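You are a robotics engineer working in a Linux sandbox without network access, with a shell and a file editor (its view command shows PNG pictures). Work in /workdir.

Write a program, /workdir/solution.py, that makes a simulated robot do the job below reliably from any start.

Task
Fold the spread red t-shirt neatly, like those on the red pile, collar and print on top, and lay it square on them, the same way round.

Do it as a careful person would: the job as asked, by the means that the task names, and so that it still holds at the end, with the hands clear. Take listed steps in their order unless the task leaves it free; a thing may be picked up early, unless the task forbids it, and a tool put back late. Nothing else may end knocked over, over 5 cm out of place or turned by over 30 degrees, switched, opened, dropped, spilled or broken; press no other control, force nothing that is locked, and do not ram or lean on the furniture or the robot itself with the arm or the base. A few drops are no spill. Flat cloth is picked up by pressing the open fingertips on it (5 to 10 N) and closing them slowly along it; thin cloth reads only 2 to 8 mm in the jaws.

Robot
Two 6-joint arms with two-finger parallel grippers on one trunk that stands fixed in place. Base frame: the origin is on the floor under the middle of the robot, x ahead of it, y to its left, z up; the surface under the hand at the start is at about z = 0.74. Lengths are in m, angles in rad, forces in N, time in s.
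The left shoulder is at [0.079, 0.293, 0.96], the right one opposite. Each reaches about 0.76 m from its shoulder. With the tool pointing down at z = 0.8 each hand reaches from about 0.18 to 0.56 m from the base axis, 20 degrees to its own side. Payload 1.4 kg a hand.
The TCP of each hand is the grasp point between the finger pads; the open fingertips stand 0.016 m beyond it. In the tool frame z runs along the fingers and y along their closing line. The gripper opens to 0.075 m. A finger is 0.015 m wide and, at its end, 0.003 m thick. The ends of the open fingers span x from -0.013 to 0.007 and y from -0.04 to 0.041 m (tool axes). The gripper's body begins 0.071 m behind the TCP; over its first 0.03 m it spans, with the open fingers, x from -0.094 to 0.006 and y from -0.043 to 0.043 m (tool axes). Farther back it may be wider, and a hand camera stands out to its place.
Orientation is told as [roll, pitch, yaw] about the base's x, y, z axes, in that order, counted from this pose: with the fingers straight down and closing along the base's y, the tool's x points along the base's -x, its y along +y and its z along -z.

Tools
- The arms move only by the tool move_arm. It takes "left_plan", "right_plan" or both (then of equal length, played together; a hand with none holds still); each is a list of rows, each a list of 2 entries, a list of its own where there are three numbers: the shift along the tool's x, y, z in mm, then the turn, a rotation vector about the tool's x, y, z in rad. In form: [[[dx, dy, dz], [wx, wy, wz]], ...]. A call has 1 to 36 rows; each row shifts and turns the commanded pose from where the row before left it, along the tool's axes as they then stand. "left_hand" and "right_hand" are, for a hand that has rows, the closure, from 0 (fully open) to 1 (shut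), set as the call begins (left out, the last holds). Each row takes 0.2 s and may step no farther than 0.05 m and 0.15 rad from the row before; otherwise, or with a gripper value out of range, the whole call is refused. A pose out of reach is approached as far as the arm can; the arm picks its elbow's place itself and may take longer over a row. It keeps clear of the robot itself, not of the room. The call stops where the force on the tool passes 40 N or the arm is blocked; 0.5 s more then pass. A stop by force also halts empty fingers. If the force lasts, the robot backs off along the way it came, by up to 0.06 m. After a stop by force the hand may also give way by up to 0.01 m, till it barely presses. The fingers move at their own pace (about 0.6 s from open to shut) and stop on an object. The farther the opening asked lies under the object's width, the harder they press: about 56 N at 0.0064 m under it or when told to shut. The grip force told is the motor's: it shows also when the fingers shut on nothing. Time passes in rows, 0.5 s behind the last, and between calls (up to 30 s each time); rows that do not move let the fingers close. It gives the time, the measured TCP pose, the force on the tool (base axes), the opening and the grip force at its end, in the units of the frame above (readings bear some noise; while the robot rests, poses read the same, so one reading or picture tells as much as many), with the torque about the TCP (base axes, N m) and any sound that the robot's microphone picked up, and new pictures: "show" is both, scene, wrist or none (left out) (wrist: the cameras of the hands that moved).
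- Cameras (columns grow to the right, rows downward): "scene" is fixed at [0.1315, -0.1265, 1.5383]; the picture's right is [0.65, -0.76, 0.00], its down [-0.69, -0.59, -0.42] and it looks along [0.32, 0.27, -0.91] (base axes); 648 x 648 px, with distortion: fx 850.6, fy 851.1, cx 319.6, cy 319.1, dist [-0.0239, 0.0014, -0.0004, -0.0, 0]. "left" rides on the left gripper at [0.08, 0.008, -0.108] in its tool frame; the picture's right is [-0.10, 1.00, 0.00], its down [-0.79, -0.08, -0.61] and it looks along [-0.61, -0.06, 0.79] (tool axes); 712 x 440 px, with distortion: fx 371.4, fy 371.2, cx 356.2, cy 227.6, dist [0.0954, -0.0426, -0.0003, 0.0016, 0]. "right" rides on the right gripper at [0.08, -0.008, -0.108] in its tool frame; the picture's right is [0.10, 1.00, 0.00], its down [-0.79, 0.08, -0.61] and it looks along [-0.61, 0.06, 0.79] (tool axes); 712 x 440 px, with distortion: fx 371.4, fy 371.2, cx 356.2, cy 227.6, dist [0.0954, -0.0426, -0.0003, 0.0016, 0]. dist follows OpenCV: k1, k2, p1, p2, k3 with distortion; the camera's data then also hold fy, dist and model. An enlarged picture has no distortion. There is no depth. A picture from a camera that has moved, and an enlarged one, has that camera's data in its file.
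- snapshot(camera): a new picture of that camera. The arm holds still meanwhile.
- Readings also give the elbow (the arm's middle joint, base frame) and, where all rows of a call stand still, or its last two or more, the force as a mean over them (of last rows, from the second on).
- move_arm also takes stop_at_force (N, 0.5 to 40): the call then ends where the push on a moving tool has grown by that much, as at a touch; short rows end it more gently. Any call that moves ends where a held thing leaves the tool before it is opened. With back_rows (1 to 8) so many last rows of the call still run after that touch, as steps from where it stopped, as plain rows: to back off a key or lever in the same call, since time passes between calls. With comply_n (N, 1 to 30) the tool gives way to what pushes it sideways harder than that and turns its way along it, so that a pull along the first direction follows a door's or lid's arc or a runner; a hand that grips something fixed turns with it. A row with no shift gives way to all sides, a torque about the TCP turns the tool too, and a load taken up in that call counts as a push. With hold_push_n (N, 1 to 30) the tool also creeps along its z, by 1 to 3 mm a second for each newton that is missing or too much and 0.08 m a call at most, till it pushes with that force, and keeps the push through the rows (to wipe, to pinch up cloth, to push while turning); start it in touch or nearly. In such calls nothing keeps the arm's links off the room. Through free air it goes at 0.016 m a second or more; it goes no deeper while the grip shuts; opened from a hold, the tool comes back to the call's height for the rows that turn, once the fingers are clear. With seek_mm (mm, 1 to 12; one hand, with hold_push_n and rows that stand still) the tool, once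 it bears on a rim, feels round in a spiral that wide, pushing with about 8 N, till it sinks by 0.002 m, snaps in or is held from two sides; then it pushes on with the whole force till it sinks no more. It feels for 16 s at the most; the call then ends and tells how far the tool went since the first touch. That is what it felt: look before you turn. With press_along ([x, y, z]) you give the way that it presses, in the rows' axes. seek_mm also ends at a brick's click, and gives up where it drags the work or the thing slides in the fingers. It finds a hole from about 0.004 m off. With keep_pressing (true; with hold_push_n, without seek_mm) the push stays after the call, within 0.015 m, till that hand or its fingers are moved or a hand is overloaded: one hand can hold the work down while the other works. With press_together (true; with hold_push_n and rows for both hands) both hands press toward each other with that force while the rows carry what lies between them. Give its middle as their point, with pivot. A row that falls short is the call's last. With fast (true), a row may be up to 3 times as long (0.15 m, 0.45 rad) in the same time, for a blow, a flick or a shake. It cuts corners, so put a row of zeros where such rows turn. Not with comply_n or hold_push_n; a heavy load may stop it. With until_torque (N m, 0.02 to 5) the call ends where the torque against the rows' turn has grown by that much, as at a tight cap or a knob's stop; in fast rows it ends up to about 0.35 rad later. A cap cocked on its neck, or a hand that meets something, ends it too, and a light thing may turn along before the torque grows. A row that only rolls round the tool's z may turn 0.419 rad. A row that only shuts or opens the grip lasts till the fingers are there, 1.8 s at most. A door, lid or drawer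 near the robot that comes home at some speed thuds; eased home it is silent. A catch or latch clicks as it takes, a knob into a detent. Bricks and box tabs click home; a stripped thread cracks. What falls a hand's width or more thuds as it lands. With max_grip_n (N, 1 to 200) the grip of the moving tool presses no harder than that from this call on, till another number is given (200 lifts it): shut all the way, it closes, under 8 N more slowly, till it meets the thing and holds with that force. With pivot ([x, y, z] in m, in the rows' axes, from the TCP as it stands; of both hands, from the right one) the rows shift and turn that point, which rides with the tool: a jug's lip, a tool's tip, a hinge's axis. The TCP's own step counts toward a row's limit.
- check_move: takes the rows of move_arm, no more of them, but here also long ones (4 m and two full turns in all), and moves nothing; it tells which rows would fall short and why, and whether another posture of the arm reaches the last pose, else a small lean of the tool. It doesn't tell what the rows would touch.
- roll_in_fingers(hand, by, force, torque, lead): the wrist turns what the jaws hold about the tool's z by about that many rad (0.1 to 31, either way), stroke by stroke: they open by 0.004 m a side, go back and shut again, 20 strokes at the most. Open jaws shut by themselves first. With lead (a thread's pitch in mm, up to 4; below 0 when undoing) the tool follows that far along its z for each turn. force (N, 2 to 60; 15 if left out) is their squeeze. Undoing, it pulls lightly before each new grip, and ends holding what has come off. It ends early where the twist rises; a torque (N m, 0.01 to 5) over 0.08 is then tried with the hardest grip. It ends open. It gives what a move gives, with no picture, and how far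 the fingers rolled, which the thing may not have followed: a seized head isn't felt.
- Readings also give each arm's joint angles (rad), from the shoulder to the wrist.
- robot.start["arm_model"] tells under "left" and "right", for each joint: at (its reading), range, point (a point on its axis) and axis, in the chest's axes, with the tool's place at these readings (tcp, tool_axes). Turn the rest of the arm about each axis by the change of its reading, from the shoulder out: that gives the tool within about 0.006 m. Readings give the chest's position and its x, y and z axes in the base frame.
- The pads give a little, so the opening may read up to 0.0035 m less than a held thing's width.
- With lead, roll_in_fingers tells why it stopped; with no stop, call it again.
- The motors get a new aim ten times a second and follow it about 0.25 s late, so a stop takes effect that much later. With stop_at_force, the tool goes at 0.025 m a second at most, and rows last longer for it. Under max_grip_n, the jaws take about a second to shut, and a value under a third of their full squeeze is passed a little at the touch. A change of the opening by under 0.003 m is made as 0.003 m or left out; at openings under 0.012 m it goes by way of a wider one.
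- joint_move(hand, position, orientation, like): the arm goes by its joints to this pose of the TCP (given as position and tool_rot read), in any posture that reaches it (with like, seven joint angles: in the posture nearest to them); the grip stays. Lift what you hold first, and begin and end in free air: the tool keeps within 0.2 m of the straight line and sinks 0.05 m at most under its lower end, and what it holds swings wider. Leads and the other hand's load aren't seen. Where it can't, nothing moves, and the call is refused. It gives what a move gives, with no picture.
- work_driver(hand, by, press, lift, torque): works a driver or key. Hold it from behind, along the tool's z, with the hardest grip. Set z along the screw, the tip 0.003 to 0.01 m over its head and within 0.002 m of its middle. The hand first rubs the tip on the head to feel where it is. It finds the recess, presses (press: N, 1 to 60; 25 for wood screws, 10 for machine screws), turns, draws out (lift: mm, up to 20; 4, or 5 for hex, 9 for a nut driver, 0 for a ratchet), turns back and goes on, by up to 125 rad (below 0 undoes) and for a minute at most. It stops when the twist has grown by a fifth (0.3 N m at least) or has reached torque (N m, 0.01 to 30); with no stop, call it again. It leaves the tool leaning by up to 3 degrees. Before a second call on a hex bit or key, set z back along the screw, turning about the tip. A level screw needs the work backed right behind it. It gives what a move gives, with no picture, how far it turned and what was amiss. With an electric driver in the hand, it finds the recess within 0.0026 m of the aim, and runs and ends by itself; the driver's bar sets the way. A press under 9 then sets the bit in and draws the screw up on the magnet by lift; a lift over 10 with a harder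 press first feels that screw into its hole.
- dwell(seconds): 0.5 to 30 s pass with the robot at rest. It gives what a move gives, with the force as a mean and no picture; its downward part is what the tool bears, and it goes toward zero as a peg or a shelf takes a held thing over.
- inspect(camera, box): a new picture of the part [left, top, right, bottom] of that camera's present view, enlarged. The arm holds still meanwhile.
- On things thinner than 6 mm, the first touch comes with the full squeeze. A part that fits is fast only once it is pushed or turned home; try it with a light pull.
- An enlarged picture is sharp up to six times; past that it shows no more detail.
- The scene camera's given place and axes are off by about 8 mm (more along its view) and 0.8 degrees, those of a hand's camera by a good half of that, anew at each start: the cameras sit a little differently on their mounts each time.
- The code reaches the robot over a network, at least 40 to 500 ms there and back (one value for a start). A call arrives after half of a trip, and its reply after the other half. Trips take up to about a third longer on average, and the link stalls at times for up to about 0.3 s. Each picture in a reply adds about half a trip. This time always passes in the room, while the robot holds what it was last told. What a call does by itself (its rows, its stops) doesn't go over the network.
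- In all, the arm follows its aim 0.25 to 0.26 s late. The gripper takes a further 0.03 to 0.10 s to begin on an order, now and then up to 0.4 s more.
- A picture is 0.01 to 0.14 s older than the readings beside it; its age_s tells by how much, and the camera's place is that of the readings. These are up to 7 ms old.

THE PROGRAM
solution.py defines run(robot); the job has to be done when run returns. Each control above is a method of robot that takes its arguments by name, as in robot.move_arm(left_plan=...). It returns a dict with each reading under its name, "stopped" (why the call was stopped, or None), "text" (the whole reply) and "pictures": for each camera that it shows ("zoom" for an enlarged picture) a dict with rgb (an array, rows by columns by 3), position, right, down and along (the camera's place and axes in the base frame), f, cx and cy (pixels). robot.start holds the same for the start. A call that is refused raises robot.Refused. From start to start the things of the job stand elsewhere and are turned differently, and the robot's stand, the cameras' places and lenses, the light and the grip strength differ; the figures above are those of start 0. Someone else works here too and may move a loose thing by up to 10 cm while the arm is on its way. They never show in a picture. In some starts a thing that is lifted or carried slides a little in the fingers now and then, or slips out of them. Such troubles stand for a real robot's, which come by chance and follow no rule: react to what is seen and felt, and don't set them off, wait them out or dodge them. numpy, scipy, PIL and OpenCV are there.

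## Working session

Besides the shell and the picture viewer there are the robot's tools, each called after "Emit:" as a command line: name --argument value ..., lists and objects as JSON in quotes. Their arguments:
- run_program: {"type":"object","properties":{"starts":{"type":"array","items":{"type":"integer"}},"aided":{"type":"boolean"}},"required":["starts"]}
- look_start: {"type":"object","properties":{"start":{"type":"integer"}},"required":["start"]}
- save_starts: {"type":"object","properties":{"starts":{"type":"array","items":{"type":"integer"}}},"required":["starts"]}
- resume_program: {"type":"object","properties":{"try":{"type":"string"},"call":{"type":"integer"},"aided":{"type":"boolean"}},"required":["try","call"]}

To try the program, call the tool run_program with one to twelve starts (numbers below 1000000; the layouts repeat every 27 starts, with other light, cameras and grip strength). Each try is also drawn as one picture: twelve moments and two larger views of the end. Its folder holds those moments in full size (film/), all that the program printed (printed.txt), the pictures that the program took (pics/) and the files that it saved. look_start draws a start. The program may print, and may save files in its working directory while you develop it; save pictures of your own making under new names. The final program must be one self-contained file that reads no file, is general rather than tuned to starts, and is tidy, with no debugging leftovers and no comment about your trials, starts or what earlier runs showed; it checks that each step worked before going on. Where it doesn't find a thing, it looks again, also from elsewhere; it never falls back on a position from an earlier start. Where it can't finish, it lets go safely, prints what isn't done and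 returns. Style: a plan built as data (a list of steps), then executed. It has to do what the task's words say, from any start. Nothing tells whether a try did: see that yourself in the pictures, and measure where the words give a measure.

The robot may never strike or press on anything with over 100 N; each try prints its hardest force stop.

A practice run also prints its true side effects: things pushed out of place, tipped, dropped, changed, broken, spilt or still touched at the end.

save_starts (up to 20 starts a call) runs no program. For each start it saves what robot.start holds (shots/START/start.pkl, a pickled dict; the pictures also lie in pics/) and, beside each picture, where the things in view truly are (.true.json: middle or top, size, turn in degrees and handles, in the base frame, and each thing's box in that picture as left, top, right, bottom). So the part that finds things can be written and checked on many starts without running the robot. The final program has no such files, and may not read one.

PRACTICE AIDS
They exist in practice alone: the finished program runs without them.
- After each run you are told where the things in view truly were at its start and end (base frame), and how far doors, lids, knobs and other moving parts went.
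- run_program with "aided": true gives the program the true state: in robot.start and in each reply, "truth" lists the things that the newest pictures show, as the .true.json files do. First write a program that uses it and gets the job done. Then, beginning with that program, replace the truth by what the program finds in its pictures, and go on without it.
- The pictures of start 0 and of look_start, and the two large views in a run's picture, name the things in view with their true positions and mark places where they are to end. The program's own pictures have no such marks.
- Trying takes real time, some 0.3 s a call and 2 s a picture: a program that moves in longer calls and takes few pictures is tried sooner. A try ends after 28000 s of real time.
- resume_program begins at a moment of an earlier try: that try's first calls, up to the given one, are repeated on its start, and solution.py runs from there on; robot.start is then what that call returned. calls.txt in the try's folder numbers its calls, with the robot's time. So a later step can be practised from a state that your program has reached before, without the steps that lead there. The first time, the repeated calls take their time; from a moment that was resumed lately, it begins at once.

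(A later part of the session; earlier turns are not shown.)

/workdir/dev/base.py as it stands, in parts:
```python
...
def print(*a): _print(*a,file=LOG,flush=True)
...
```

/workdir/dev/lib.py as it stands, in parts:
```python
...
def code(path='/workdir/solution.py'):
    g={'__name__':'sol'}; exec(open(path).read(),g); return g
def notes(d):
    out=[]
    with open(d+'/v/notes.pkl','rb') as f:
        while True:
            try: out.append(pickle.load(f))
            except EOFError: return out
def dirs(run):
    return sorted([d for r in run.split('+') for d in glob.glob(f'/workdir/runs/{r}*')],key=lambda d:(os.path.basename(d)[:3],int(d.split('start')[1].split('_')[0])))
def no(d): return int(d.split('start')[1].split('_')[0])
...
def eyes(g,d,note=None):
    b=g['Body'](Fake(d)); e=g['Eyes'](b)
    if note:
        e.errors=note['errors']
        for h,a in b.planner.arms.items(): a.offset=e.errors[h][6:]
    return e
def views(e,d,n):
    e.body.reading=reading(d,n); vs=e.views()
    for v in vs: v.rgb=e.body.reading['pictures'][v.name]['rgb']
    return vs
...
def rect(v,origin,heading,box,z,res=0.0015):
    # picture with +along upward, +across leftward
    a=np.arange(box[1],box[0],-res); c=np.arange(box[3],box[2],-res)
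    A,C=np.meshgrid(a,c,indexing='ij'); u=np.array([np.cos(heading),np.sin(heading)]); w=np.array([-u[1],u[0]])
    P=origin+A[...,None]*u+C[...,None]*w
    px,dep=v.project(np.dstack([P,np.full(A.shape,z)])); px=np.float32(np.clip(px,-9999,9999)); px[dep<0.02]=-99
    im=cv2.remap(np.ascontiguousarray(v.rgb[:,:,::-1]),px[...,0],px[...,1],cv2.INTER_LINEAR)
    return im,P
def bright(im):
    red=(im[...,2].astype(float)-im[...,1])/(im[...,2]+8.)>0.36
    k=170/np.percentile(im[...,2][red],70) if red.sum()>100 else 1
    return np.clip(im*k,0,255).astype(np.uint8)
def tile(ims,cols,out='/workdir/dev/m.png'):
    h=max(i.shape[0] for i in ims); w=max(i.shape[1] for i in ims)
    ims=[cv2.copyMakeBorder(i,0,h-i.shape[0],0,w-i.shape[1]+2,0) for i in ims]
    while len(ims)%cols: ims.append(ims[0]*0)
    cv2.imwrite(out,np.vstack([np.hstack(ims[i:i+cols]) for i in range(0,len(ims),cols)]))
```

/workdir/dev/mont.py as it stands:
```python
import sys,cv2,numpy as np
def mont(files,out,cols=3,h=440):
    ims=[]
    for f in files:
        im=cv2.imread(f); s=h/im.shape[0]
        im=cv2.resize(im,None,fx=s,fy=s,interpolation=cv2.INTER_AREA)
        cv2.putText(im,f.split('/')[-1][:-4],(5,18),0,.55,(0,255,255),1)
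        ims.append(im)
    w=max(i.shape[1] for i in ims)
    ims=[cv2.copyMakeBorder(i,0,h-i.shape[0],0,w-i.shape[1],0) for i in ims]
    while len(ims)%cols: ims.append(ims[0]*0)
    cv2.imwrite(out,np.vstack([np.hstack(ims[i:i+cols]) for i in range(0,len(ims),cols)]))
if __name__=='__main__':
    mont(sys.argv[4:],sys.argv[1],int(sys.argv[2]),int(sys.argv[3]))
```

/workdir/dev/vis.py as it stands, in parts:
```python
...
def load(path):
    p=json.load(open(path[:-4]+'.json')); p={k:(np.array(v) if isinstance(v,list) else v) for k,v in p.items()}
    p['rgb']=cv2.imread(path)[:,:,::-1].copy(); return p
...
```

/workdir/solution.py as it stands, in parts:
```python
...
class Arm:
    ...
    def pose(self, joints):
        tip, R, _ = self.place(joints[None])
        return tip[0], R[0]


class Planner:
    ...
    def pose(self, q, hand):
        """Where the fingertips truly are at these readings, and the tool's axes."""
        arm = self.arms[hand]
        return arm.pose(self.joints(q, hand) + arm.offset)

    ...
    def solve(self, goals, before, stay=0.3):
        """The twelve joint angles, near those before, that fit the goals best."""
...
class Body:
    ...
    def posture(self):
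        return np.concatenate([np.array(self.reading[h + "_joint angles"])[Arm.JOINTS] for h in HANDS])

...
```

View /workdir/dev/m.png

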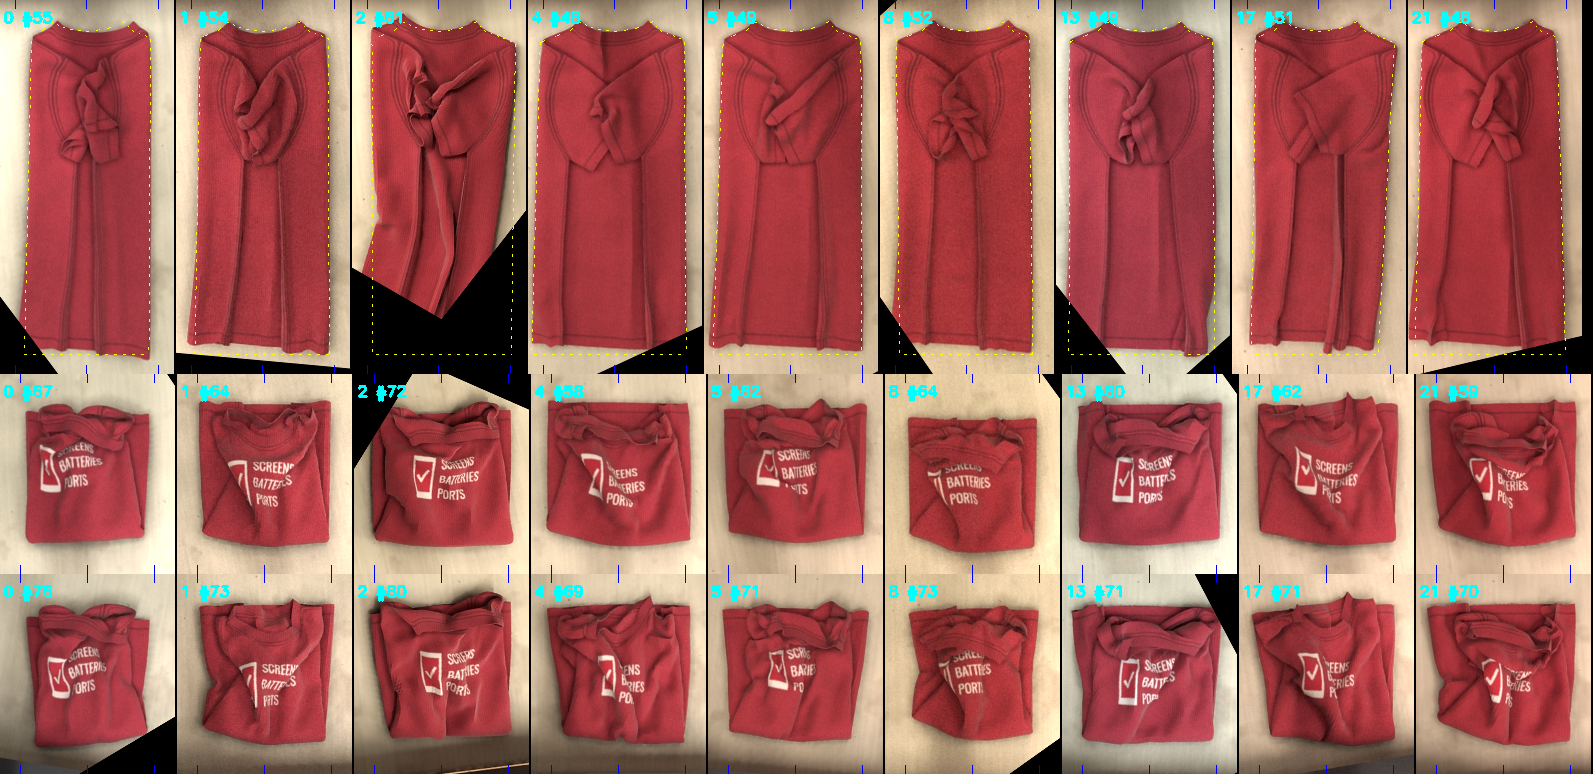

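```bash
cd /workdir; for s in 3; do grep -B2 -A0 "stopped in" runs/016_start$s/log.txt | head -24| sed 's/the force on the tool passed its limit.*//' | cut -c1-230; echo; done; grep -B1 -A0 "stopped in" runs/016_start2/log.txt | sed 's/the force on the tool passed its limit.*//' | cut -c1-230; for s in 22 24 21; do awk '/=== turn the shirt/,/=== fold the near/' runs/016_start$s/log.txt | cut -c1-200; done
```

```text
#34 [83.2] n=5 hold_push_n=6 l [0.613 0.144 0.742] a[-0.57 -0.05  0.35] F[-26, 4, 7] g0.0403 0.2 | r [ 0.526 -0.21   0.732] a[1.57 0.04 0.  ] F[-3, 0, 3] g0.04 0.6
#35 [85.1] n=5 hold_push_n=6 l [0.613 0.142 0.739] a[-0.57 -0.05  0.35] F[8, -2, -2] g0.0405 0.0 | r [ 0.526 -0.21   0.734] a[ 1.57  0.04 -0.  ] F[2, 0, 0] g0.04 0.0
      > stopped in row 5 (left hand): 
#36 [87.0] n=5 hold_push_n=6 l [0.619 0.139 0.743] a[-0.57 -0.04  0.37] F[-8, 3, -2] g0.0405 0.1 | r [ 0.526 -0.209  0.734] a[ 1.58  0.04 -0.  ] F[0, 1, 2] g0.04 0.1
      > stopped in row 5 (left hand): 
#37 [89.1] n=5 hold_push_n=6 l [0.626 0.138 0.743] a[-0.57 -0.04  0.4 ] F[-4, 1, -4] g0.0405 0.1 | r [ 0.527 -0.209  0.734] a[ 1.58  0.04 -0.  ] F[-2, -1, 0] g0.04 0.0
      > stopped in row 5 (left hand): 
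#38 [91.2] n=5 hold_push_n=6 l [0.634 0.135 0.744] a[-0.57 -0.03  0.44] F[-9, 3, -2] g0.0405 0.1 | r [ 0.528 -0.21   0.735] a[ 1.57  0.04 -0.  ] F[-2, 0, 0] g0.04 0.1
      > stopped in row 5 (left hand): 
--
#48 [109.6] n=5 hold_push_n=6 l [0.616 0.141 0.742] a[-0.55 -0.05  0.36] F[-24, 7, 2] g0.04 0.0 | r [ 0.533 -0.212  0.732] a[1.58 0.03 0.  ] F[-2, 0, 4] g0.0403 0.4
#49 [110.7] n=5 hold_push_n=6 l [0.616 0.143 0.736] a[-0.55 -0.05  0.36] F[9, -2, 0] g0.04 0.0 | r [ 0.532 -0.212  0.734] a[ 1.58  0.03 -0.  ] F[2, 0, 0] g0.0403 0.1
      > stopped in row 3 (left hand): 
#50 [112.7] n=5 hold_push_n=6 l [0.624 0.141 0.743] a[-0.55 -0.04  0.39] F[-10, 2, -2] g0.04 0.1 | r [ 0.534 -0.212  0.733] a[1.58 0.03 0.  ] F[0, 1, 0] g0.0403 0.1
      > stopped in row 5 (left hand): 
#51 [114.6] n=5 hold_push_n=6 l [0.628 0.139 0.743] a[-0.55 -0.04  0.41] F[-5, 1, -2] g0.04 0.1 | r [ 0.535 -0.212  0.735] a[ 1.58  0.03 -0.  ] F[-2, -1, 0] g0.0403 0.1
      > stopped in row 5 (left hand): 
--
#58 [128.8] n=5 hold_push_n=6 l [0.618 0.139 0.746] a[-0.56 -0.04  0.37] F[-9, 3, 0] g0.04 0.0 | r [ 0.53  -0.216  0.742] a[ 1.58  0.06 -0.01] F[1, 0, 2] g0.04 0.0
#59 [130.7] n=5 hold_push_n=6 l [0.623 0.137 0.742] a[-0.56 -0.04  0.39] F[-3, 1, -3] g0.04 0.0 | r [ 0.53  -0.216  0.733] a[ 1.58  0.06 -0.01] F[0, 1, 0] g0.04 0.0
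      > stopped in row 5 (left hand): 
#60 [133.0] n=5 hold_push_n=6 l [0.639 0.132 0.748] a[-0.56 -0.02  0.46] F[6, -1, -1] g0.04 0.0 | r [ 0.531 -0.216  0.734] a[ 1.58  0.05 -0.  ] F[1, 0, 1] g0.04 0.1
      > stopped in row 5 (left hand): 
#61 [134.5] n=5 hold_push_n=6 l [0.636 0.133 0.744] a[-0.56 -0.03  0.44] F[-5, 1, 0] g0.04 0.2 | r [ 0.531 -0.216  0.734] a[ 1.58  0.05 -0.01] F[-1, 0, 1] g0.04 0.0

#35 [84.7] n=5 hold_push_n=6 l [0.626 0.135 0.75 ] a[-0.57 -0.04  0.4 ] F[3, 0, 0] g0.0403 0.4 | r [ 0.531 -0.214  0.743] a[1.57 0.03 0.  ] F[-1, 1, 1] g0.04 0.1
      > stopped in row 5 (left hand): 
#36 [86.1] n=5 hold_push_n=6 l [0.626 0.135 0.747] a[-0.57 -0.04  0.4 ] F[-4, 2, -1] g0.0403 0.3 | r [ 0.53  -0.213  0.743] a[1.57 0.02 0.  ] F[1, 0, 1] g0.04 0.1
      > stopped in row 5 (left hand): 
#37 [87.3] n=5 hold_push_n=6 l [0.629 0.134 0.75 ] a[-0.57 -0.03  0.42] F[-1, 0, 2] g0.0403 0.5 | r [ 0.531 -0.213  0.744] a[1.57 0.02 0.  ] F[0, 0, 0] g0.04 0.0
      > stopped in row 4 (left hand): 
#38 [89.0] n=5 hold_push_n=6 l [0.627 0.133 0.744] a[-0.57 -0.04  0.41] F[-4, 1, 0] g0.0403 0.0 | r [ 0.532 -0.213  0.744] a[1.57 0.02 0.  ] F[-1, 0, 0] g0.04 0.0
      > stopped in row 5 (left hand): 
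#39 [90.5] n=5 hold_push_n=6 l [0.631 0.132 0.746] a[-0.57 -0.04  0.43] F[-2, 1, -2] g0.0403 0.1 | r [ 0.532 -0.214  0.744] a[1.57 0.02 0.  ] F[1, 0, 1] g0.04 0.0
      > stopped in row 5 (left hand): 
=== turn the shirt sideways
#7 [21.8] n=19 left_hand=0.92 right_hand=0.92 l [0.612 0.043 0.753] a[-1.31  0.31  0.29] F[-9, 5, 1] g0.0058 0.1 | r [ 0.22  -0.182  0.754] a[-0.5  -0.07 -0.3 ] F[-2, 0, 2] g0.0061 0.0
#8 [23.4] n=5 hold_push_n=3 l [0.621 0.039 0.749] a[-1.3   0.33  0.3 ] F[-1, 2, 3] g0.0058 0.1 | r [ 0.219 -0.182  0.747] a[-0.5  -0.07 -0.3 ] F[0, 0, 1] g0.0061 0.1
#9 [25.0] n=5 hold_push_n=3 l [0.625 0.038 0.748] a[-1.3   0.33  0.31] F[-3, 2, 5] g0.0058 0.0 | r [ 0.218 -0.18   0.741] a[-0.51 -0.06 -0.3 ] F[1, -1, 5] g0.0061 0.0
#10 [26.6] n=5 hold_push_n=3 l [0.627 0.035 0.748] a[-1.3   0.34  0.31] F[-3, 2, 4] g0.0058 0.1 | r [ 0.218 -0.18   0.741] a[-0.51 -0.06 -0.31] F[1, -1, 6] g0.0061 0.1
#11 [27.7] n=28 hold_push_n=2 l [0.631 0.035 0.75 ] a[-1.28  0.36  0.34] F[-1, -1, 4] g0.0055 0.1 | r [ 0.219 -0.183  0.741] a[-0.48 -0.08 -0.37] F[-2, 0, 5] g0.0061 0.4
      > left hand out of reach, approached as far as the arm can: row 1 (row 1: joint 3 at its end (1 is at the shoulder); short by 0.006 m and 0.017 rad)
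#12 [32.9] n=22 hold_push_n=2 l [0.342 0.159 0.744] a[ 0.51  0.04 -0.05] F[4, -3, 2] g0.0058 0.1 | r [ 0.644 -0.184  0.742] a[ 1.31 -0.32  0.16] F[4, 2, 1] g0.0061 0.5
#13 [34.2] n=3  l [0.335 0.163 0.823] a[ 0.51  0.08 -0.09] F[1, -1, -1] g0.0058 0.0 | r [ 0.643 -0.186  0.812] a[ 1.33 -0.37  0.16] F[5, 1, -1] g0.0061 0.0
#14 [38.9] n=20 show=both l [0.33  0.438 0.95 ] a[-1.09 -0.   -0.01] F[-1, -1, -1] g0.0058 0.1 | r [ 0.329 -0.436  0.951] a[ 1.11 -0.   -0.01] F[2, 0, 1] g0.0061 0.1
  * look 0.7521 shirt [ 0.485 -0.221  1.474  1.     1.     1.     1.   ]
    truth in own frame: own [[0.01, -0.183], [0.006, 0.179], [0.394, 0.265], [0.149, -0.198]] neck [ 0.375 -0.016] top 0.779
=== fold the near side in
=== turn the shirt sideways
#7 [23.5] n=14 left_hand=0.92 right_hand=0.92 l [0.636 0.051 0.754] a[-1.15  0.36  0.41] F[-2, 1, 1] g0.0066 0.0 | r [ 0.334 -0.285  0.753] a[-0.35 -0.01 -0.01] F[1, 0, 1] g0.0059 0.1
#8 [25.3] n=5 hold_push_n=3 l [0.645 0.047 0.749] a[-1.14  0.36  0.42] F[2, -2, 2] g0.0063 0.0 | r [ 0.335 -0.286  0.743] a[-0.35 -0.01 -0.01] F[0, 0, 1] g0.0059 0.1
#9 [27.1] n=5 hold_push_n=3 l [0.653 0.043 0.748] a[-1.14  0.38  0.44] F[3, -2, 6] g0.0063 0.1 | r [ 0.335 -0.286  0.737] a[-0.35 -0.01 -0.01] F[-2, -1, 6] g0.0059 0.7
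#10 [28.9] n=5 hold_push_n=3 l [0.655 0.042 0.74 ] a[-1.14  0.38  0.44] F[4, -2, 3] g0.0063 0.1 | r [ 0.336 -0.286  0.738] a[-0.35 -0.01 -0.01] F[-1, -1, 6] g0.0059 0.1
#11 [30.8] n=5 hold_push_n=3 l [0.665 0.038 0.749] a[-1.13  0.4   0.47] F[-2, 1, 4] g0.0063 0.1 | r [ 0.336 -0.286  0.738] a[-0.35 -0.01 -0.01] F[-1, 0, 6] g0.0059 0.1
#12 [37.0] n=26 hold_push_n=2 l [0.329 0.176 0.755] a[ 0.34  0.07 -0.1 ] F[2, 0, 0] g0.0053 0.0 | r [ 0.643 -0.184  0.738] a[ 1.14 -0.28  0.24] F[-6, -3, 2] g0.0059 0.0
#13 [38.5] n=3 hold_push_n=2 l [0.351 0.169 0.749] a[ 0.35  0.01 -0.01] F[4, -2, -2] g0.0053 0.0 | r [ 0.643 -0.184  0.737] a[ 1.15 -0.28  0.22] F[-4, -2, 2] g0.0059 0.0
#14 [39.7] n=2  l [0.359 0.167 0.833] a[ 0.35  0.01 -0.01] F[0, 0, -2] g0.0053 0.3 | r [ 0.643 -0.185  0.802] a[ 1.16 -0.31  0.24] F[5, 2, -1] g0.0059 0.2
#15 [42.8] n=11 show=both l [0.329 0.439 0.954] a[-1.1   0.   -0.01] F[-1, 0, -1] g0.0053 0.1 | r [ 0.332 -0.439  0.95 ] a[ 1.11 -0.01  0.01] F[2, 0, 0] g0.0059 0.0
  * look 0.5445 shirt [ 0.442 -0.188  1.451  1.     1.     1.     1.   ]
    truth in own frame: own [[-0.005, -0.17], [-0.003, 0.179], [0.371, 0.292], [0.298, -0.239]] neck [0.443 0.013] top 0.765
=== fold the near side in
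=== turn the shirt sideways
#7 [21.1] n=13 left_hand=0.92 right_hand=0.92 l [0.579 0.152 0.759] a[-1.17  0.12  0.11] F[-2, 0, 2] g0.0055 0.1 | r [ 0.253 -0.167  0.753] a[-0.37 -0.03 -0.15] F[-3, -1, 2] g0.0055 0.0
#8 [22.7] n=5 hold_push_n=3 l [0.578 0.153 0.742] a[-1.17  0.11  0.1 ] F[-5, 1, 1] g0.0055 0.0 | r [ 0.254 -0.167  0.745] a[-0.37 -0.03 -0.15] F[0, 0, 2] g0.0055 0.2
#9 [24.5] n=5 hold_push_n=3 l [0.581 0.151 0.737] a[-1.17  0.11  0.1 ] F[1, 0, 3] g0.0055 0.2 | r [ 0.254 -0.166  0.744] a[-0.37 -0.03 -0.15] F[-1, -1, 5] g0.0055 0.2
#10 [30.1] n=24 hold_push_n=2 l [0.353 0.152 0.738] a[ 0.37 -0.01  0.01] F[5, 1, 6] g0.0055 0.1 | r [ 0.645 -0.188  0.746] a[ 1.16 -0.3   0.22] F[-8, -2, 5] g0.0055 0.0
#11 [31.5] n=3 hold_push_n=2 l [0.343 0.149 0.738] a[ 0.37 -0.02  0.01] F[5, 0, 5] g0.0055 0.1 | r [ 0.649 -0.188  0.746] a[ 1.17 -0.3   0.22] F[-8, -2, 5] g0.0055 0.1
#12 [32.7] n=3  l [0.341 0.15  0.812] a[ 0.38 -0.01 -0.  ] F[0, 0, -2] g0.0055 0.0 | r [ 0.649 -0.19   0.814] a[ 1.17 -0.34  0.24] F[5, 2, 0] g0.0055 0.2
#13 [35.7] n=12 show=both l [0.331 0.438 0.949] a[-1.1   0.   -0.01] F[-1, -2, -1] g0.0055 0.2 | r [ 0.33  -0.439  0.947] a[ 1.1  0.  -0. ] F[3, -1, 1] g0.0055 0.1
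  * look 0.9538 shirt [ 0.48  -0.236  1.527  1.     1.     1.     1.   ]
    truth in own frame: own [[-0.001, -0.191], [-0.005, 0.171], [0.382, 0.265], [0.372, -0.283]] neck [ 0.474 -0.01 ] top 0.747
=== fold the near side in
```

```bash
cd /workdir/dev; BARE=1 python3 stage.py 016+015_start22+015_start24 'sideways' look last 7 0.003 -0.05,0.55,-0.32,0.32
```

```text
(no output)
```

View /workdir/dev/m.png

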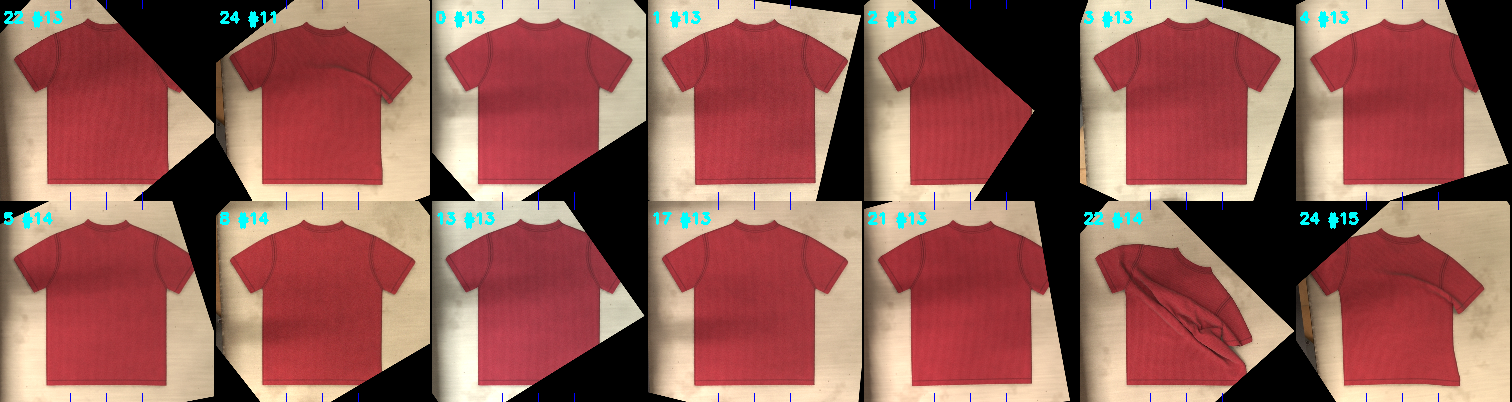

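```bash
cd /workdir/dev; cat > t_track.py <<'EOF'
from lib import *
np.set_printoptions(precision=4,suppress=True,linewidth=200)
from scipy.optimize import least_squares
def calls(d):
    out=[]
    with open(d+'/v/calls.pkl','rb') as f:
        while True:
            try: out.append(pickle.load(f))
            except EOFError: return out
if __name__=='__main__':
  run=sys.argv[1]; E=[]; FR=[]
  for d in dirs(run):
    g=code(d+'/solution.py'); C=calls(d); J=g['Arm'].JOINTS; e=eyes(g,d); PL=e.planner
    for i,(kw,o,way,planned) in enumerate(C):
        for k,h in enumerate(g['HANDS']):
            q=np.array(o[h+'_joint angles'])[J]
            if h+'_plan' in kw and planned is not None and 'hold_push_n' not in kw and not o['stopped']:
                sl=slice(6*k,6*k+6); prev=C[i-1][0]
                tip=PL.arms[h].pose(q)[0]; want=PL.arms[h].pose(planned[sl])[0]
                E.append(np.r_[no(d),k,q-planned[sl],way[sl],q,tip-want,len(kw[h+'_plan']),'hold_push_n' in prev,o[h+'_force']])
  E=np.array(E); np.save('track.npy',E); print(len(E))
  err=np.linalg.norm(E[:,20:23],axis=1); elbow=E[:,16]
  for lo,hi in((0,.7),(.7,.85),(.85,1.0),(1.0,1.3),(1.3,1.8),(1.8,3.2)):
      m=(elbow>lo)&(elbow<=hi); print('elbow',lo,hi,m.sum(),'err',np.percentile(err[m],[50,90,100]),'|F|',np.percentile(np.linalg.norm(E[m,25:28],axis=1),[50,90,100]))
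  for s in np.unique(E[:,0]):
      for k in (0,1):
          m=(E[:,0]==s)&(E[:,1]==k)
          print(int(s),k,'over',np.array([np.mean(E[m,2+j]*E[m,8+j]) for j in range(6)]),'bias',E[m,2:8].mean(0),'sd',E[m,2:8].std(0))
EOF
python3 t_track.py 016; python3 - <<'EOF'
from lib import *
g=code(); e=eyes(g,'/workdir/runs/016_start0'); PL=e.planner; q=e.body.posture()
for tilt in (0,0.2,0.4):
  out=[]
  for r in (0.44,0.47,0.5,0.52,0.54,0.56,0.58,0.6):
    s=PL.solve({'left':g['Goal']([0.079+r,0.293],0.742,tilt=tilt,care=(10,10,10))},q,stay=0.01); out.append((r,round(s[2],2),round(g['attitude'](PL.pose(s,'left')[1])[2],2)))
  print(tilt,out)
EOF
```

```text
914
elbow 0 0.7 121 err [0.006 0.015 0.042] |F| [ 5.668 10.678 11.975]
elbow 0.7 0.85 23 err [0.003 0.007 0.012] |F| [ 5.297  9.081 10.757]
elbow 0.85 1.0 54 err [0.004 0.01  0.019] |F| [ 3.102  7.104 10.605]
elbow 1.0 1.3 61 err [0.003 0.01  0.033] |F| [5.702 8.739 9.708]
elbow 1.3 1.8 402 err [0.003 0.006 0.022] |F| [2.998 5.347 8.247]
elbow 1.8 3.2 253 err [0.004 0.009 0.056] |F| [2.315 4.243 6.933]
0 0 over [ 0.    -0.004 -0.002 -0.002  0.001 -0.   ] bias [ 0.001  0.002  0.    -0.003  0.001  0.001] sd [0.005 0.014 0.015 0.014 0.004 0.007]
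0 1 over [ 0.001 -0.    -0.002 -0.005  0.     0.001] bias [ 0.     0.004  0.002 -0.005  0.001  0.   ] sd [0.006 0.011 0.017 0.02  0.004 0.006]
1 0 over [-0.    -0.003 -0.002 -0.003 -0.    -0.   ] bias [ 0.     0.     0.003 -0.004  0.001  0.001] sd [0.002 0.01  0.012 0.014 0.003 0.005]
1 1 over [ 0.    -0.002 -0.001 -0.001  0.    -0.001] bias [ 0.     0.003  0.002 -0.005 -0.     0.001] sd [0.003 0.01  0.008 0.012 0.005 0.004]
2 0 over [-0.    -0.002  0.003  0.004 -0.    -0.   ] bias [ 0.     0.006 -0.002 -0.004  0.001  0.   ] sd [0.004 0.015 0.028 0.021 0.006 0.006]
2 1 over [-0.001 -0.001  0.    -0.003 -0.001 -0.   ] bias [ 0.001  0.003  0.003 -0.004 -0.     0.001] sd [0.005 0.012 0.014 0.015 0.005 0.005]
3 0 over [ 0.002 -0.001 -0.003  0.001 -0.     0.   ] bias [ 0.     0.     0.005 -0.004 -0.     0.   ] sd [0.005 0.015 0.021 0.014 0.004 0.006]
3 1 over [-0.    -0.003 -0.004 -0.001  0.001 -0.001] bias [ 0.     0.002  0.005 -0.004 -0.     0.   ] sd [0.002 0.011 0.018 0.014 0.003 0.003]
4 0 over [ 0.001 -0.001  0.001  0.    -0.001 -0.001] bias [ 0.001  0.003 -0.002 -0.002  0.001  0.001] sd [0.005 0.012 0.014 0.011 0.004 0.006]
4 1 over [ 0.001 -0.001 -0.005 -0.003 -0.001  0.   ] bias [-0.001  0.004  0.002 -0.005  0.    -0.001] sd [0.004 0.012 0.013 0.015 0.006 0.004]
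5 0 over [ 0.003 -0.001  0.004  0.001  0.001  0.001] bias [ 0.     0.006 -0.004 -0.002  0.001  0.   ] sd [0.006 0.016 0.021 0.018 0.003 0.006]
5 1 over [ 0.001 -0.     0.001 -0.001 -0.001  0.   ] bias [ 0.001  0.003  0.003 -0.006 -0.001  0.001] sd [0.004 0.012 0.012 0.017 0.007 0.005]
8 0 over [ 0.001 -0.002  0.004 -0.003 -0.    -0.002] bias [ 0.001  0.004 -0.001 -0.001  0.     0.001] sd [0.004 0.011 0.014 0.013 0.005 0.005]
8 1 over [ 0.     0.001  0.003 -0.004 -0.001 -0.   ] bias [-0.     0.003  0.005 -0.006 -0.001 -0.001] sd [0.003 0.01  0.015 0.015 0.006 0.005]
13 0 over [-0.    -0.002 -0.001 -0.005  0.    -0.001] bias [ 0.     0.002  0.001 -0.004  0.001  0.   ] sd [0.004 0.014 0.019 0.017 0.005 0.005]
13 1 over [-0.001 -0.002 -0.002 -0.002  0.    -0.001] bias [ 0.     0.002  0.005 -0.007 -0.001  0.   ] sd [0.005 0.011 0.016 0.018 0.004 0.006]
17 0 over [-0.     0.     0.002  0.001  0.    -0.001] bias [-0.     0.003 -0.001 -0.002  0.001 -0.   ] sd [0.005 0.012 0.016 0.016 0.004 0.006]
17 1 over [-0.    -0.    -0.    -0.004 -0.001 -0.002] bias [ 0.001  0.002  0.005 -0.007 -0.     0.001] sd [0.003 0.009 0.014 0.017 0.006 0.004]
21 0 over [-0.    -0.003 -0.001 -0.002  0.    -0.001] bias [ 0.001  0.004  0.001 -0.004  0.     0.001] sd [0.005 0.012 0.012 0.014 0.005 0.005]
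21 1 over [ 0.001  0.001 -0.001 -0.003  0.     0.   ] bias [-0.     0.003  0.002 -0.005 -0.    -0.   ] sd [0.004 0.011 0.012 0.014 0.004 0.005]
22 0 over [ 0.001 -0.005  0.003  0.007  0.002 -0.001] bias [ 0.001  0.007 -0.     0.003  0.001  0.   ] sd [0.006 0.021 0.018 0.021 0.009 0.005]
22 1 over [-0.001 -0.003  0.002  0.009 -0.001  0.   ] bias [-0.     0.006  0.002  0.005 -0.003 -0.   ] sd [0.004 0.023 0.026 0.038 0.012 0.005]
24 0 over [-0.177 -0.133  0.012 -0.044 -0.176 -0.169] bias [ 0.179 -0.128 -0.004  0.049  0.171  0.165] sd [0.275 0.2   0.033 0.07  0.265 0.255]
24 1 over [ 0.    -0.002  0.    -0.006 -0.     0.002] bias [ 0.001  0.001  0.006 -0.005 -0.001  0.   ] sd [0.005 0.009 0.012 0.012 0.003 0.005]
0 [(0.44, np.float64(0.98), np.float64(0.0)), (0.47, np.float64(0.62), np.float64(0.02)), (0.5, np.float64(0.6), np.float64(0.13)), (0.52, np.float64(0.59), np.float64(0.2)), (0.54, np.float64(0.57), np.float64(0.28)), (0.56, np.float64(0.56), np.float64(0.35)), (0.58, np.float64(0.55), np.float64(0.43)), (0.6, np.float64(0.54), np.float64(0.5))]
0.2 [(0.44, np.float64(1.41), np.float64(0.2)), (0.47, np.float64(1.18), np.float64(0.2)), (0.5, np.float64(0.88), np.float64(0.2)), (0.52, np.float64(0.62), np.float64(0.21)), (0.54, np.float64(0.6), np.float64(0.28)), (0.56, np.float64(0.59), np.float64(0.36)), (0.58, np.float64(0.58), np.float64(0.43)), (0.6, np.float64(0.57), np.float64(0.51))]
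0.4 [(0.44, np.float64(1.74), np.float64(0.4)), (0.47, np.float64(1.56), np.float64(0.4)), (0.5, np.float64(1.35), np.float64(0.4)), (0.52, np.float64(1.2), np.float64(0.4)), (0.54, np.float64(1.01), np.float64(0.4)), (0.56, np.float64(0.77), np.float64(0.4)), (0.58, np.float64(0.61), np.float64(0.44)), (0.6, np.float64(0.6), np.float64(0.52))]
```

```bash
cd /workdir/dev; cat > t_pile.py <<'EOF'
from lib import *
ims=[]
for d in dirs('016')[:8]:
    g=code(d+'/solution.py'); N=[n for n in notes(d) if n['what']=='pile']
    if not N: continue
    nt=N[0]; e=eyes(g,d,nt); v=views(e,d,nt['n'])[0]
    t=[t for k,t in nt['truth'].items() if k.endswith('0.77')][0]
    res=0.001; im,P=rect(v,np.array(t['centre'][:2]),np.radians(t['yaw']+90),[-.16,.16,-.16,.16],0.772,res); im=bright(im)
    cv2.rectangle(im,(160-107,160-122),(160+107,160+122),(0,255,255),1); cv2.putText(im,str(no(d)),(3,22),0,.5,(255,255,0),2); ims.append(im)
    print(no(d),nt['shapes'][1][1].round(3),t['centre'])
tile(ims,4)
EOF
python3 t_pile.py
```

```text
0 [ 0.328 -0.416  0.     0.244  0.215] [0.333, -0.411, 0.771]
1 [ 0.318 -0.422  0.     0.244  0.215] [0.332, -0.411, 0.771]
2 [ 0.334 -0.45   0.     0.244  0.215] [0.332, -0.461, 0.771]
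4 [ 0.328 -0.42   0.     0.244  0.215] [0.332, -0.411, 0.771]
5 [ 0.333 -0.513  0.     0.244  0.215] [0.332, -0.511, 0.771]
8 [ 0.384 -0.366  0.     0.244  0.215] [0.382, -0.361, 0.771]
13 [ 0.323 -0.47   0.     0.244  0.215] [0.332, -0.461, 0.771]
```

View /workdir/dev/m.png

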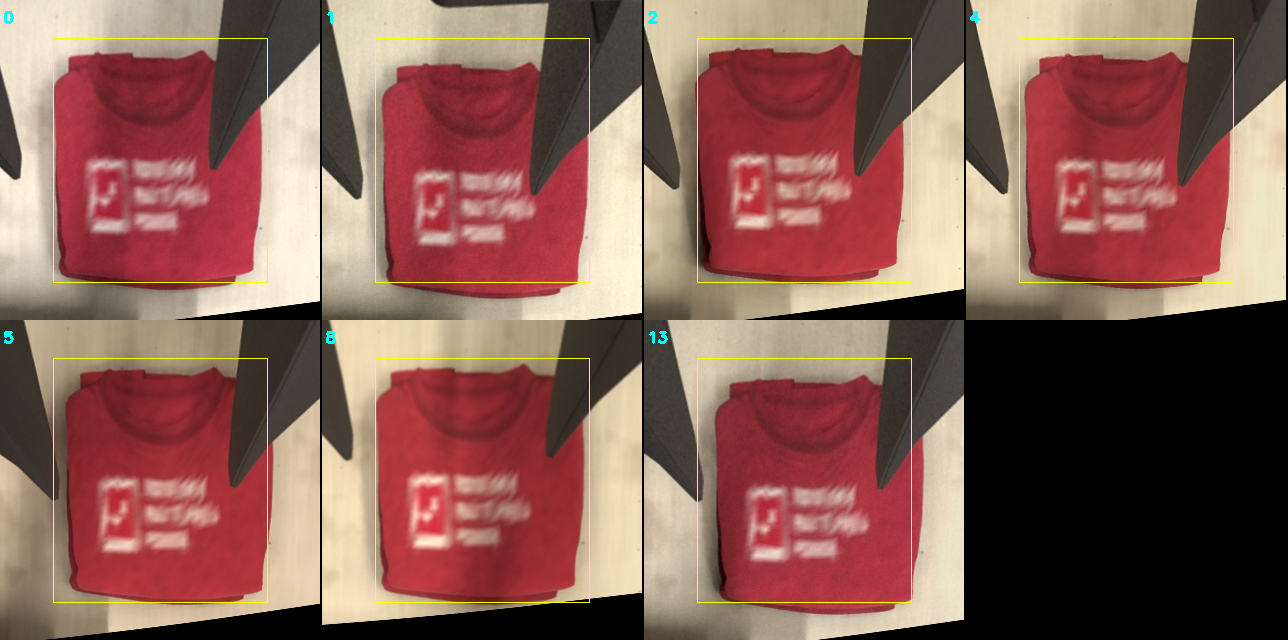

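```bash
cd /workdir; for s in 4 17; do awk '/=== fold the (near|far)/{p=1} /=== (draw|turn)/{p=0} p' runs/016_start$s/log.txt | sed -e 's/show=[a-z]*//; s/right_hand=[0-9.]* left_hand=[0-9.]*//; s/array//g' | grep -v hover| cut -c1-190; done; cd dev; python3 -c "
from lib import *
import glob
fs=[]
for s in (4,17):
    N=[n['n'] for n in notes(f'/workdir/runs/016_start{s}') if n['what']=='pinched'][:2]
    for n in N: fs+=[f'/workdir/runs/016_start{s}/v/{m:03d}_left.png' for m in (n,n+1)]
from mont import mont
mont(fs,'m.png',4,240)"
```

```text
=== fold the near side in
#14 [45.6] n=12   l [0.231 0.168 0.758] a[-1.93  0.04  0.63] F[-3, -1, 3] g0.0403 0.0 | r [ 0.311 -0.189  0.76 ] a[ 1.52 -0.06 -0.01] F[-2, -1, 2] g0.0403 0.0
#15 [47.6] n=5 hold_push_n=6 l [0.233 0.159 0.749] a[-1.93  0.06  0.63] F[-1, 3, 2] g0.0403 0.1 | r [ 0.311 -0.189  0.744] a[ 1.52 -0.06 -0.01] F[0, -1, 2] g0.0403 0.2
#16 [49.4] n=5 hold_push_n=6 l [0.234 0.158 0.748] a[-1.92  0.05  0.63] F[1, 4, 6] g0.0403 0.6 | r [ 0.311 -0.189  0.742] a[ 1.52 -0.06 -0.01] F[-2, 0, 8] g0.0403 0.2
#17 [50.9] n=4  hold_push_n=6  l [0.245 0.148 0.748] a[-1.93  0.05  0.65] F[-1, 1, 8] g0.002 57.7 | r [ 0.327 -0.191  0.743] a[ 1.52 -0.06 -0.02] F[-4, 0, 8] g0.0029 57.9
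  * pinched 0.9033 {'right': ([0.02 , 0.143]), 'left': ([0.353, 0.246])} shirt [ 0.468 -0.219  1.507  1.     1.     1.     1.   ]
    truth in own frame: own [[-0.002, -0.186], [0.009, 0.154], [0.368, 0.245], [0.385, -0.274]] neck [0.477 0.001] top 0.754
#18 [55.5] n=16  l [0.494 0.128 0.762] a[-1.34  0.01  0.01] F[-5, 3, 0] g0.002 58.5 | r [ 0.38  -0.192  0.755] a[ 1.51 -0.01  0.  ] F[-1, 0, 1] g0.0029 58.1
#19 [56.7] n=1  l [0.492 0.134 0.76 ] a[-1.34 -0.   -0.  ] F[-6, 2, 1] g0.002 58.5 | r [ 0.376 -0.195  0.759] a[ 1.51 -0.    0.  ] F[3, 3, -2] g0.0029 58.3
#20 [58.5] n=2  l [0.492 0.133 0.76 ] a[-1.34 -0.   -0.  ] F[1, 0, 1] g0.0301 0.1 | r [ 0.373 -0.195  0.759] a[ 1.51  0.01 -0.  ] F[1, 0, -1] g0.0299 0.0
#21 [59.9] n=3  l [0.506 0.134 0.848] a[-1.33  0.   -0.  ] F[-6, 2, -1] g0.0301 0.2 | r [ 0.387 -0.196  0.849] a[1.51 0.01 0.  ] F[0, -1, -3] g0.0299 0.0
#22 [62.5] n=9  l [0.327 0.441 0.95 ] a[-1.09  0.   -0.  ] F[4, 1, 1] g0.0301 0.1 | r [ 0.328 -0.44   0.95 ] a[ 1.1  -0.01 -0.  ] F[1, 0, 1] g0.0299 0.0
  * look 0.9137 shirt [ 0.466 -0.219  1.513  0.116  0.113  1.     1.   ]
    truth in own frame: own [[-0.003, -0.189], [-0.0, 0.066], [0.355, -0.019], [0.383, -0.278]] neck [ 0.477 -0.002] top 0.76
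=== fold the far side in
#31 [82.5] n=15   l [0.617 0.151 0.766] a[-1.24 -0.05  0.63] F[-4, 1, 1] g0.04 0.1 | r [ 0.53  -0.192  0.764] a[ 1.57  0.04 -0.  ] F[0, -1, 2] g0.0398 0.1
#32 [84.5] n=5  l [0.621 0.153 0.76 ] a[-1.23 -0.04  0.63] F[-8, 0, 0] g0.04 0.0 | r [ 0.526 -0.197  0.756] a[ 1.57  0.06 -0.01] F[-10, -3, 2] g0.0398 0.1
#33 [86.3] n=5 hold_push_n=6 l [0.623 0.148 0.748] a[-1.23 -0.04  0.63] F[-9, 1, 0] g0.04 0.1 | r [ 0.528 -0.196  0.744] a[ 1.57  0.05 -0.  ] F[2, 1, 2] g0.0398 0.0
#34 [88.2] n=5 hold_push_n=6 l [0.63  0.14  0.746] a[-1.22 -0.03  0.64] F[-9, 2, 4] g0.04 0.6 | r [ 0.528 -0.197  0.743] a[ 1.57  0.05 -0.01] F[1, 2, 6] g0.0398 0.1
#35 [89.8] n=4  hold_push_n=6  l [0.625 0.13  0.747] a[-1.22 -0.01  0.67] F[2, 2, 5] g0.0023 58.1 | r [ 0.519 -0.197  0.743] a[ 1.58  0.03 -0.  ] F[3, 2, 7] g0.0031 57.6
  * pinched 0.9219 {'right': ([ 0.028, -0.158]), 'left': ([ 0.358, -0.255])} shirt [ 0.359 -0.22   1.54   0.122  0.115  1.     1.   ]
    truth in own frame: own [[0.009, -0.165], [0.002, 0.068], [0.354, -0.018], [0.371, -0.247]] neck [ 0.474 -0.003] top 0.761
#36 [94.4] n=16  l [0.362 0.128 0.754] a[-1.89 -0.    0.01] F[1, 0, 2] g0.0023 58.0 | r [ 0.441 -0.196  0.746] a[ 1.54 -0.01 -0.01] F[2, 0, 4] g0.0031 58.2
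#37 [95.6] n=1  l [0.358 0.14  0.755] a[-1.9  -0.01 -0.  ] F[2, -2, -2] g0.0023 57.8 | r [ 0.435 -0.196  0.753] a[ 1.54  0.01 -0.  ] F[5, 2, -2] g0.0031 57.9
#38 [96.9] n=2  l [0.355 0.142 0.755] a[-1.91 -0.02 -0.01] F[-2, 0, -1] g0.0302 0.0 | r [ 0.432 -0.196  0.754] a[ 1.54  0.01 -0.  ] F[0, 0, -1] g0.0301 0.1
#39 [98.3] n=3  l [0.345 0.14  0.848] a[-1.91 -0.01 -0.01] F[0, 0, -2] g0.0302 0.1 | r [ 0.422 -0.195  0.843] a[1.55 0.   0.  ] F[-1, -1, -1] g0.0301 0.0
#40 [100.5] n=7  l [0.327 0.443 0.946] a[-1.1  -0.01 -0.  ] F[-3, -2, -2] g0.0302 0.0 | r [ 0.329 -0.44   0.95 ] a[1.09 0.01 0.  ] F[1, 0, 0] g0.0301 0.1
  * look 0.9094 shirt [ 0.363 -0.221  1.533  0.127  0.122  0.107  0.102]
    truth in own frame: own [[0.005, -0.064], [0.003, 0.071], [0.358, -0.012], [0.366, 0.02]] neck [0.476 0.004] top 0.768
=== fold the near side in
#14 [38.4] n=11   l [0.242 0.199 0.76 ] a[-1.07  0.04 -0.01] F[0, 0, 2] g0.0405 0.1 | r [ 0.317 -0.141  0.76 ] a[ 1.54 -0.05 -0.  ] F[0, 1, 2] g0.0396 0.1
#15 [40.0] n=5 hold_push_n=6 l [0.242 0.199 0.747] a[-1.07  0.04 -0.01] F[0, 0, 1] g0.0405 0.0 | r [ 0.317 -0.141  0.745] a[ 1.54 -0.05 -0.01] F[-1, 2, 1] g0.0396 0.0
#16 [41.6] n=5 hold_push_n=6 l [0.243 0.198 0.738] a[-1.07  0.05 -0.01] F[-1, 0, 6] g0.0403 0.2 | r [ 0.317 -0.142  0.737] a[ 1.54 -0.05 -0.01] F[-1, 0, 6] g0.0396 0.2
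#17 [43.2] n=5 hold_push_n=6 l [0.243 0.198 0.737] a[-1.07  0.05 -0.01] F[-1, 0, 8] g0.0403 0.1 | r [ 0.317 -0.142  0.737] a[ 1.54 -0.05 -0.01] F[-2, 0, 8] g0.0396 0.4
#18 [44.5] n=4  hold_push_n=6  l [0.256 0.207 0.738] a[-1.07  0.05 -0.02] F[-3, 0, 8] g0.0032 60.2 | r [ 0.333 -0.143  0.738] a[ 1.54 -0.05 -0.01] F[-4, 1, 9] g0.0018 60.0
  * pinched 0.9452 {'right': ([0.018, 0.147]), 'left': ([0.363, 0.242])} shirt [ 0.478 -0.169  1.517  1.     1.     1.     1.   ]
    truth in own frame: own [[-0.007, -0.185], [-0.007, 0.158], [0.383, 0.256], [0.381, -0.276]] neck [ 0.475 -0.   ] top 0.753
#19 [47.9] n=13  l [0.498 0.193 0.759] a[-2.15  0.01 -0.  ] F[-4, 1, 1] g0.0032 59.7 | r [ 0.391 -0.146  0.753] a[1.52 0.   0.  ] F[-2, -1, 0] g0.0018 60.0
#20 [48.8] n=1  l [0.497 0.194 0.76 ] a[-2.15 -0.    0.  ] F[-3, 1, 1] g0.0032 60.0 | r [ 0.392 -0.147  0.76 ] a[ 1.52 -0.    0.  ] F[2, 1, -2] g0.0018 59.9
#21 [49.9] n=2  l [0.497 0.194 0.761] a[-2.15 -0.    0.  ] F[-3, 0, 0] g0.0301 0.1 | r [ 0.392 -0.146  0.76 ] a[ 1.52 -0.01  0.01] F[2, 1, -1] g0.0299 0.0
#22 [51.1] n=3  l [0.508 0.191 0.848] a[-2.16  0.    0.  ] F[0, 0, 0] g0.0301 0.1 | r [ 0.403 -0.148  0.85 ] a[ 1.52 -0.01  0.01] F[1, 0, -2] g0.0299 0.2
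#23 [53.3] n=8  l [0.329 0.44  0.952] a[-1.1   0.   -0.01] F[2, 0, -1] g0.0301 0.0 | r [ 0.33  -0.44   0.951] a[ 1.1  -0.   -0.01] F[-1, 1, 0] g0.0299 0.1
  * look 0.9962 shirt [ 0.475 -0.17   1.518  0.118  0.091  1.     1.   ]
    truth in own frame: own [[-0.006, -0.189], [-0.005, 0.079], [0.381, -0.022], [0.381, -0.279]] neck [ 0.476 -0.004] top 0.773
=== fold the far side in
#32 [71.7] n=15   l [0.613 0.188 0.766] a[-2.18 -0.04 -0.46] F[-6, 2, 1] g0.0405 0.0 | r [ 0.525 -0.145  0.766] a[ 1.58  0.04 -0.  ] F[4, 2, 1] g0.0398 0.1
#33 [73.2] n=4  l [0.601 0.192 0.747] a[-2.19 -0.08 -0.44] F[4, -2, 0] g0.0405 0.0 | r [ 0.524 -0.147  0.757] a[ 1.57  0.05 -0.  ] F[-1, -1, 1] g0.0398 0.0
#34 [74.6] n=4  l [0.611 0.187 0.763] a[-2.18 -0.03 -0.45] F[1, -1, -1] g0.0405 0.0 | r [ 0.523 -0.147  0.757] a[ 1.57  0.06 -0.  ] F[-5, -2, 1] g0.0398 0.1
#35 [76.2] n=5 hold_push_n=6 l [0.62  0.189 0.764] a[-2.18 -0.   -0.45] F[-1, 1, 1] g0.0405 0.0 | r [ 0.524 -0.147  0.744] a[1.57 0.05 0.  ] F[1, 1, 1] g0.0398 0.1
#36 [77.7] n=5 hold_push_n=6 l [0.623 0.196 0.748] a[-2.18 -0.01 -0.45] F[-8, 3, 2] g0.0405 0.0 | r [ 0.524 -0.147  0.736] a[1.57 0.05 0.  ] F[2, 2, 5] g0.0398 0.5
#37 [79.3] n=5 hold_push_n=6 l [0.629 0.199 0.739] a[-2.18  0.   -0.46] F[4, -2, 0] g0.0405 0.1 | r [ 0.524 -0.147  0.735] a[1.57 0.05 0.  ] F[2, 2, 6] g0.0398 0.7
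#38 [80.8] n=5 hold_push_n=6 l [0.635 0.202 0.737] a[-2.18  0.01 -0.47] F[-6, 1, 4] g0.0405 0.0 | r [ 0.524 -0.147  0.735] a[1.57 0.05 0.  ] F[2, 1, 6] g0.0398 0.1
#39 [82.2] n=4  hold_push_n=6  l [0.633 0.212 0.735] a[-2.18  0.04 -0.5 ] F[7, -6, 6] g0.0018 60.1 | r [ 0.515 -0.148  0.737] a[1.57 0.02 0.  ] F[5, 3, 8] g0.0035 23.0
  * pinched 0.9723 {'right': ([ 0.021, -0.156]), 'left': ([ 0.383, -0.266])} shirt [ 0.358 -0.166  1.55   0.123  0.093  1.     1.   ]
    truth in own frame: own [[-0.006, -0.158], [-0.002, 0.08], [0.377, -0.03], [0.384, -0.274]] neck [ 0.476 -0.005] top 0.769
#40 [86.8] n=18  l [0.349 0.222 0.744] a[-1.07 -0.    0.  ] F[0, 0, 2] g0.0016 59.9 | r [ 0.441 -0.148  0.74 ] a[ 1.55 -0.01 -0.  ] F[0, 0, 4] g0.0035 23.3
#41 [87.7] n=1  l [0.341 0.218 0.759] a[-1.06 -0.   -0.01] F[2, 0, -2] g0.0016 59.8 | r [ 0.435 -0.146  0.753] a[ 1.55  0.01 -0.  ] F[1, -1, -2] g0.0035 23.2
#42 [88.8] n=2  l [0.341 0.219 0.759] a[-1.06 -0.   -0.01] F[1, 0, -2] g0.0297 0.0 | r [ 0.435 -0.145  0.754] a[1.55 0.01 0.  ] F[0, 1, -1] g0.0304 0.1
#43 [90.0] n=3  l [0.33  0.219 0.852] a[-1.06  0.    0.  ] F[1, 0, -2] g0.0297 0.1 | r [ 0.423 -0.146  0.846] a[1.55 0.01 0.01] F[3, 1, -2] g0.0304 0.1
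#44 [92.2] n=8  l [0.329 0.44  0.949] a[-1.1 -0.  -0. ] F[-4, -3, -2] g0.0297 0.0 | r [ 0.331 -0.44   0.952] a[ 1.1  -0.01 -0.  ] F[-1, 1, -2] g0.0304 0.1
  * look 0.9109 shirt [ 0.358 -0.168  1.538  0.124  0.093  0.106  0.112]
    truth in own frame: own [[-0.002, -0.045], [-0.001, 0.08], [0.38, -0.024], [0.381, 0.031]] neck [ 0.473 -0.006] top 0.766
```

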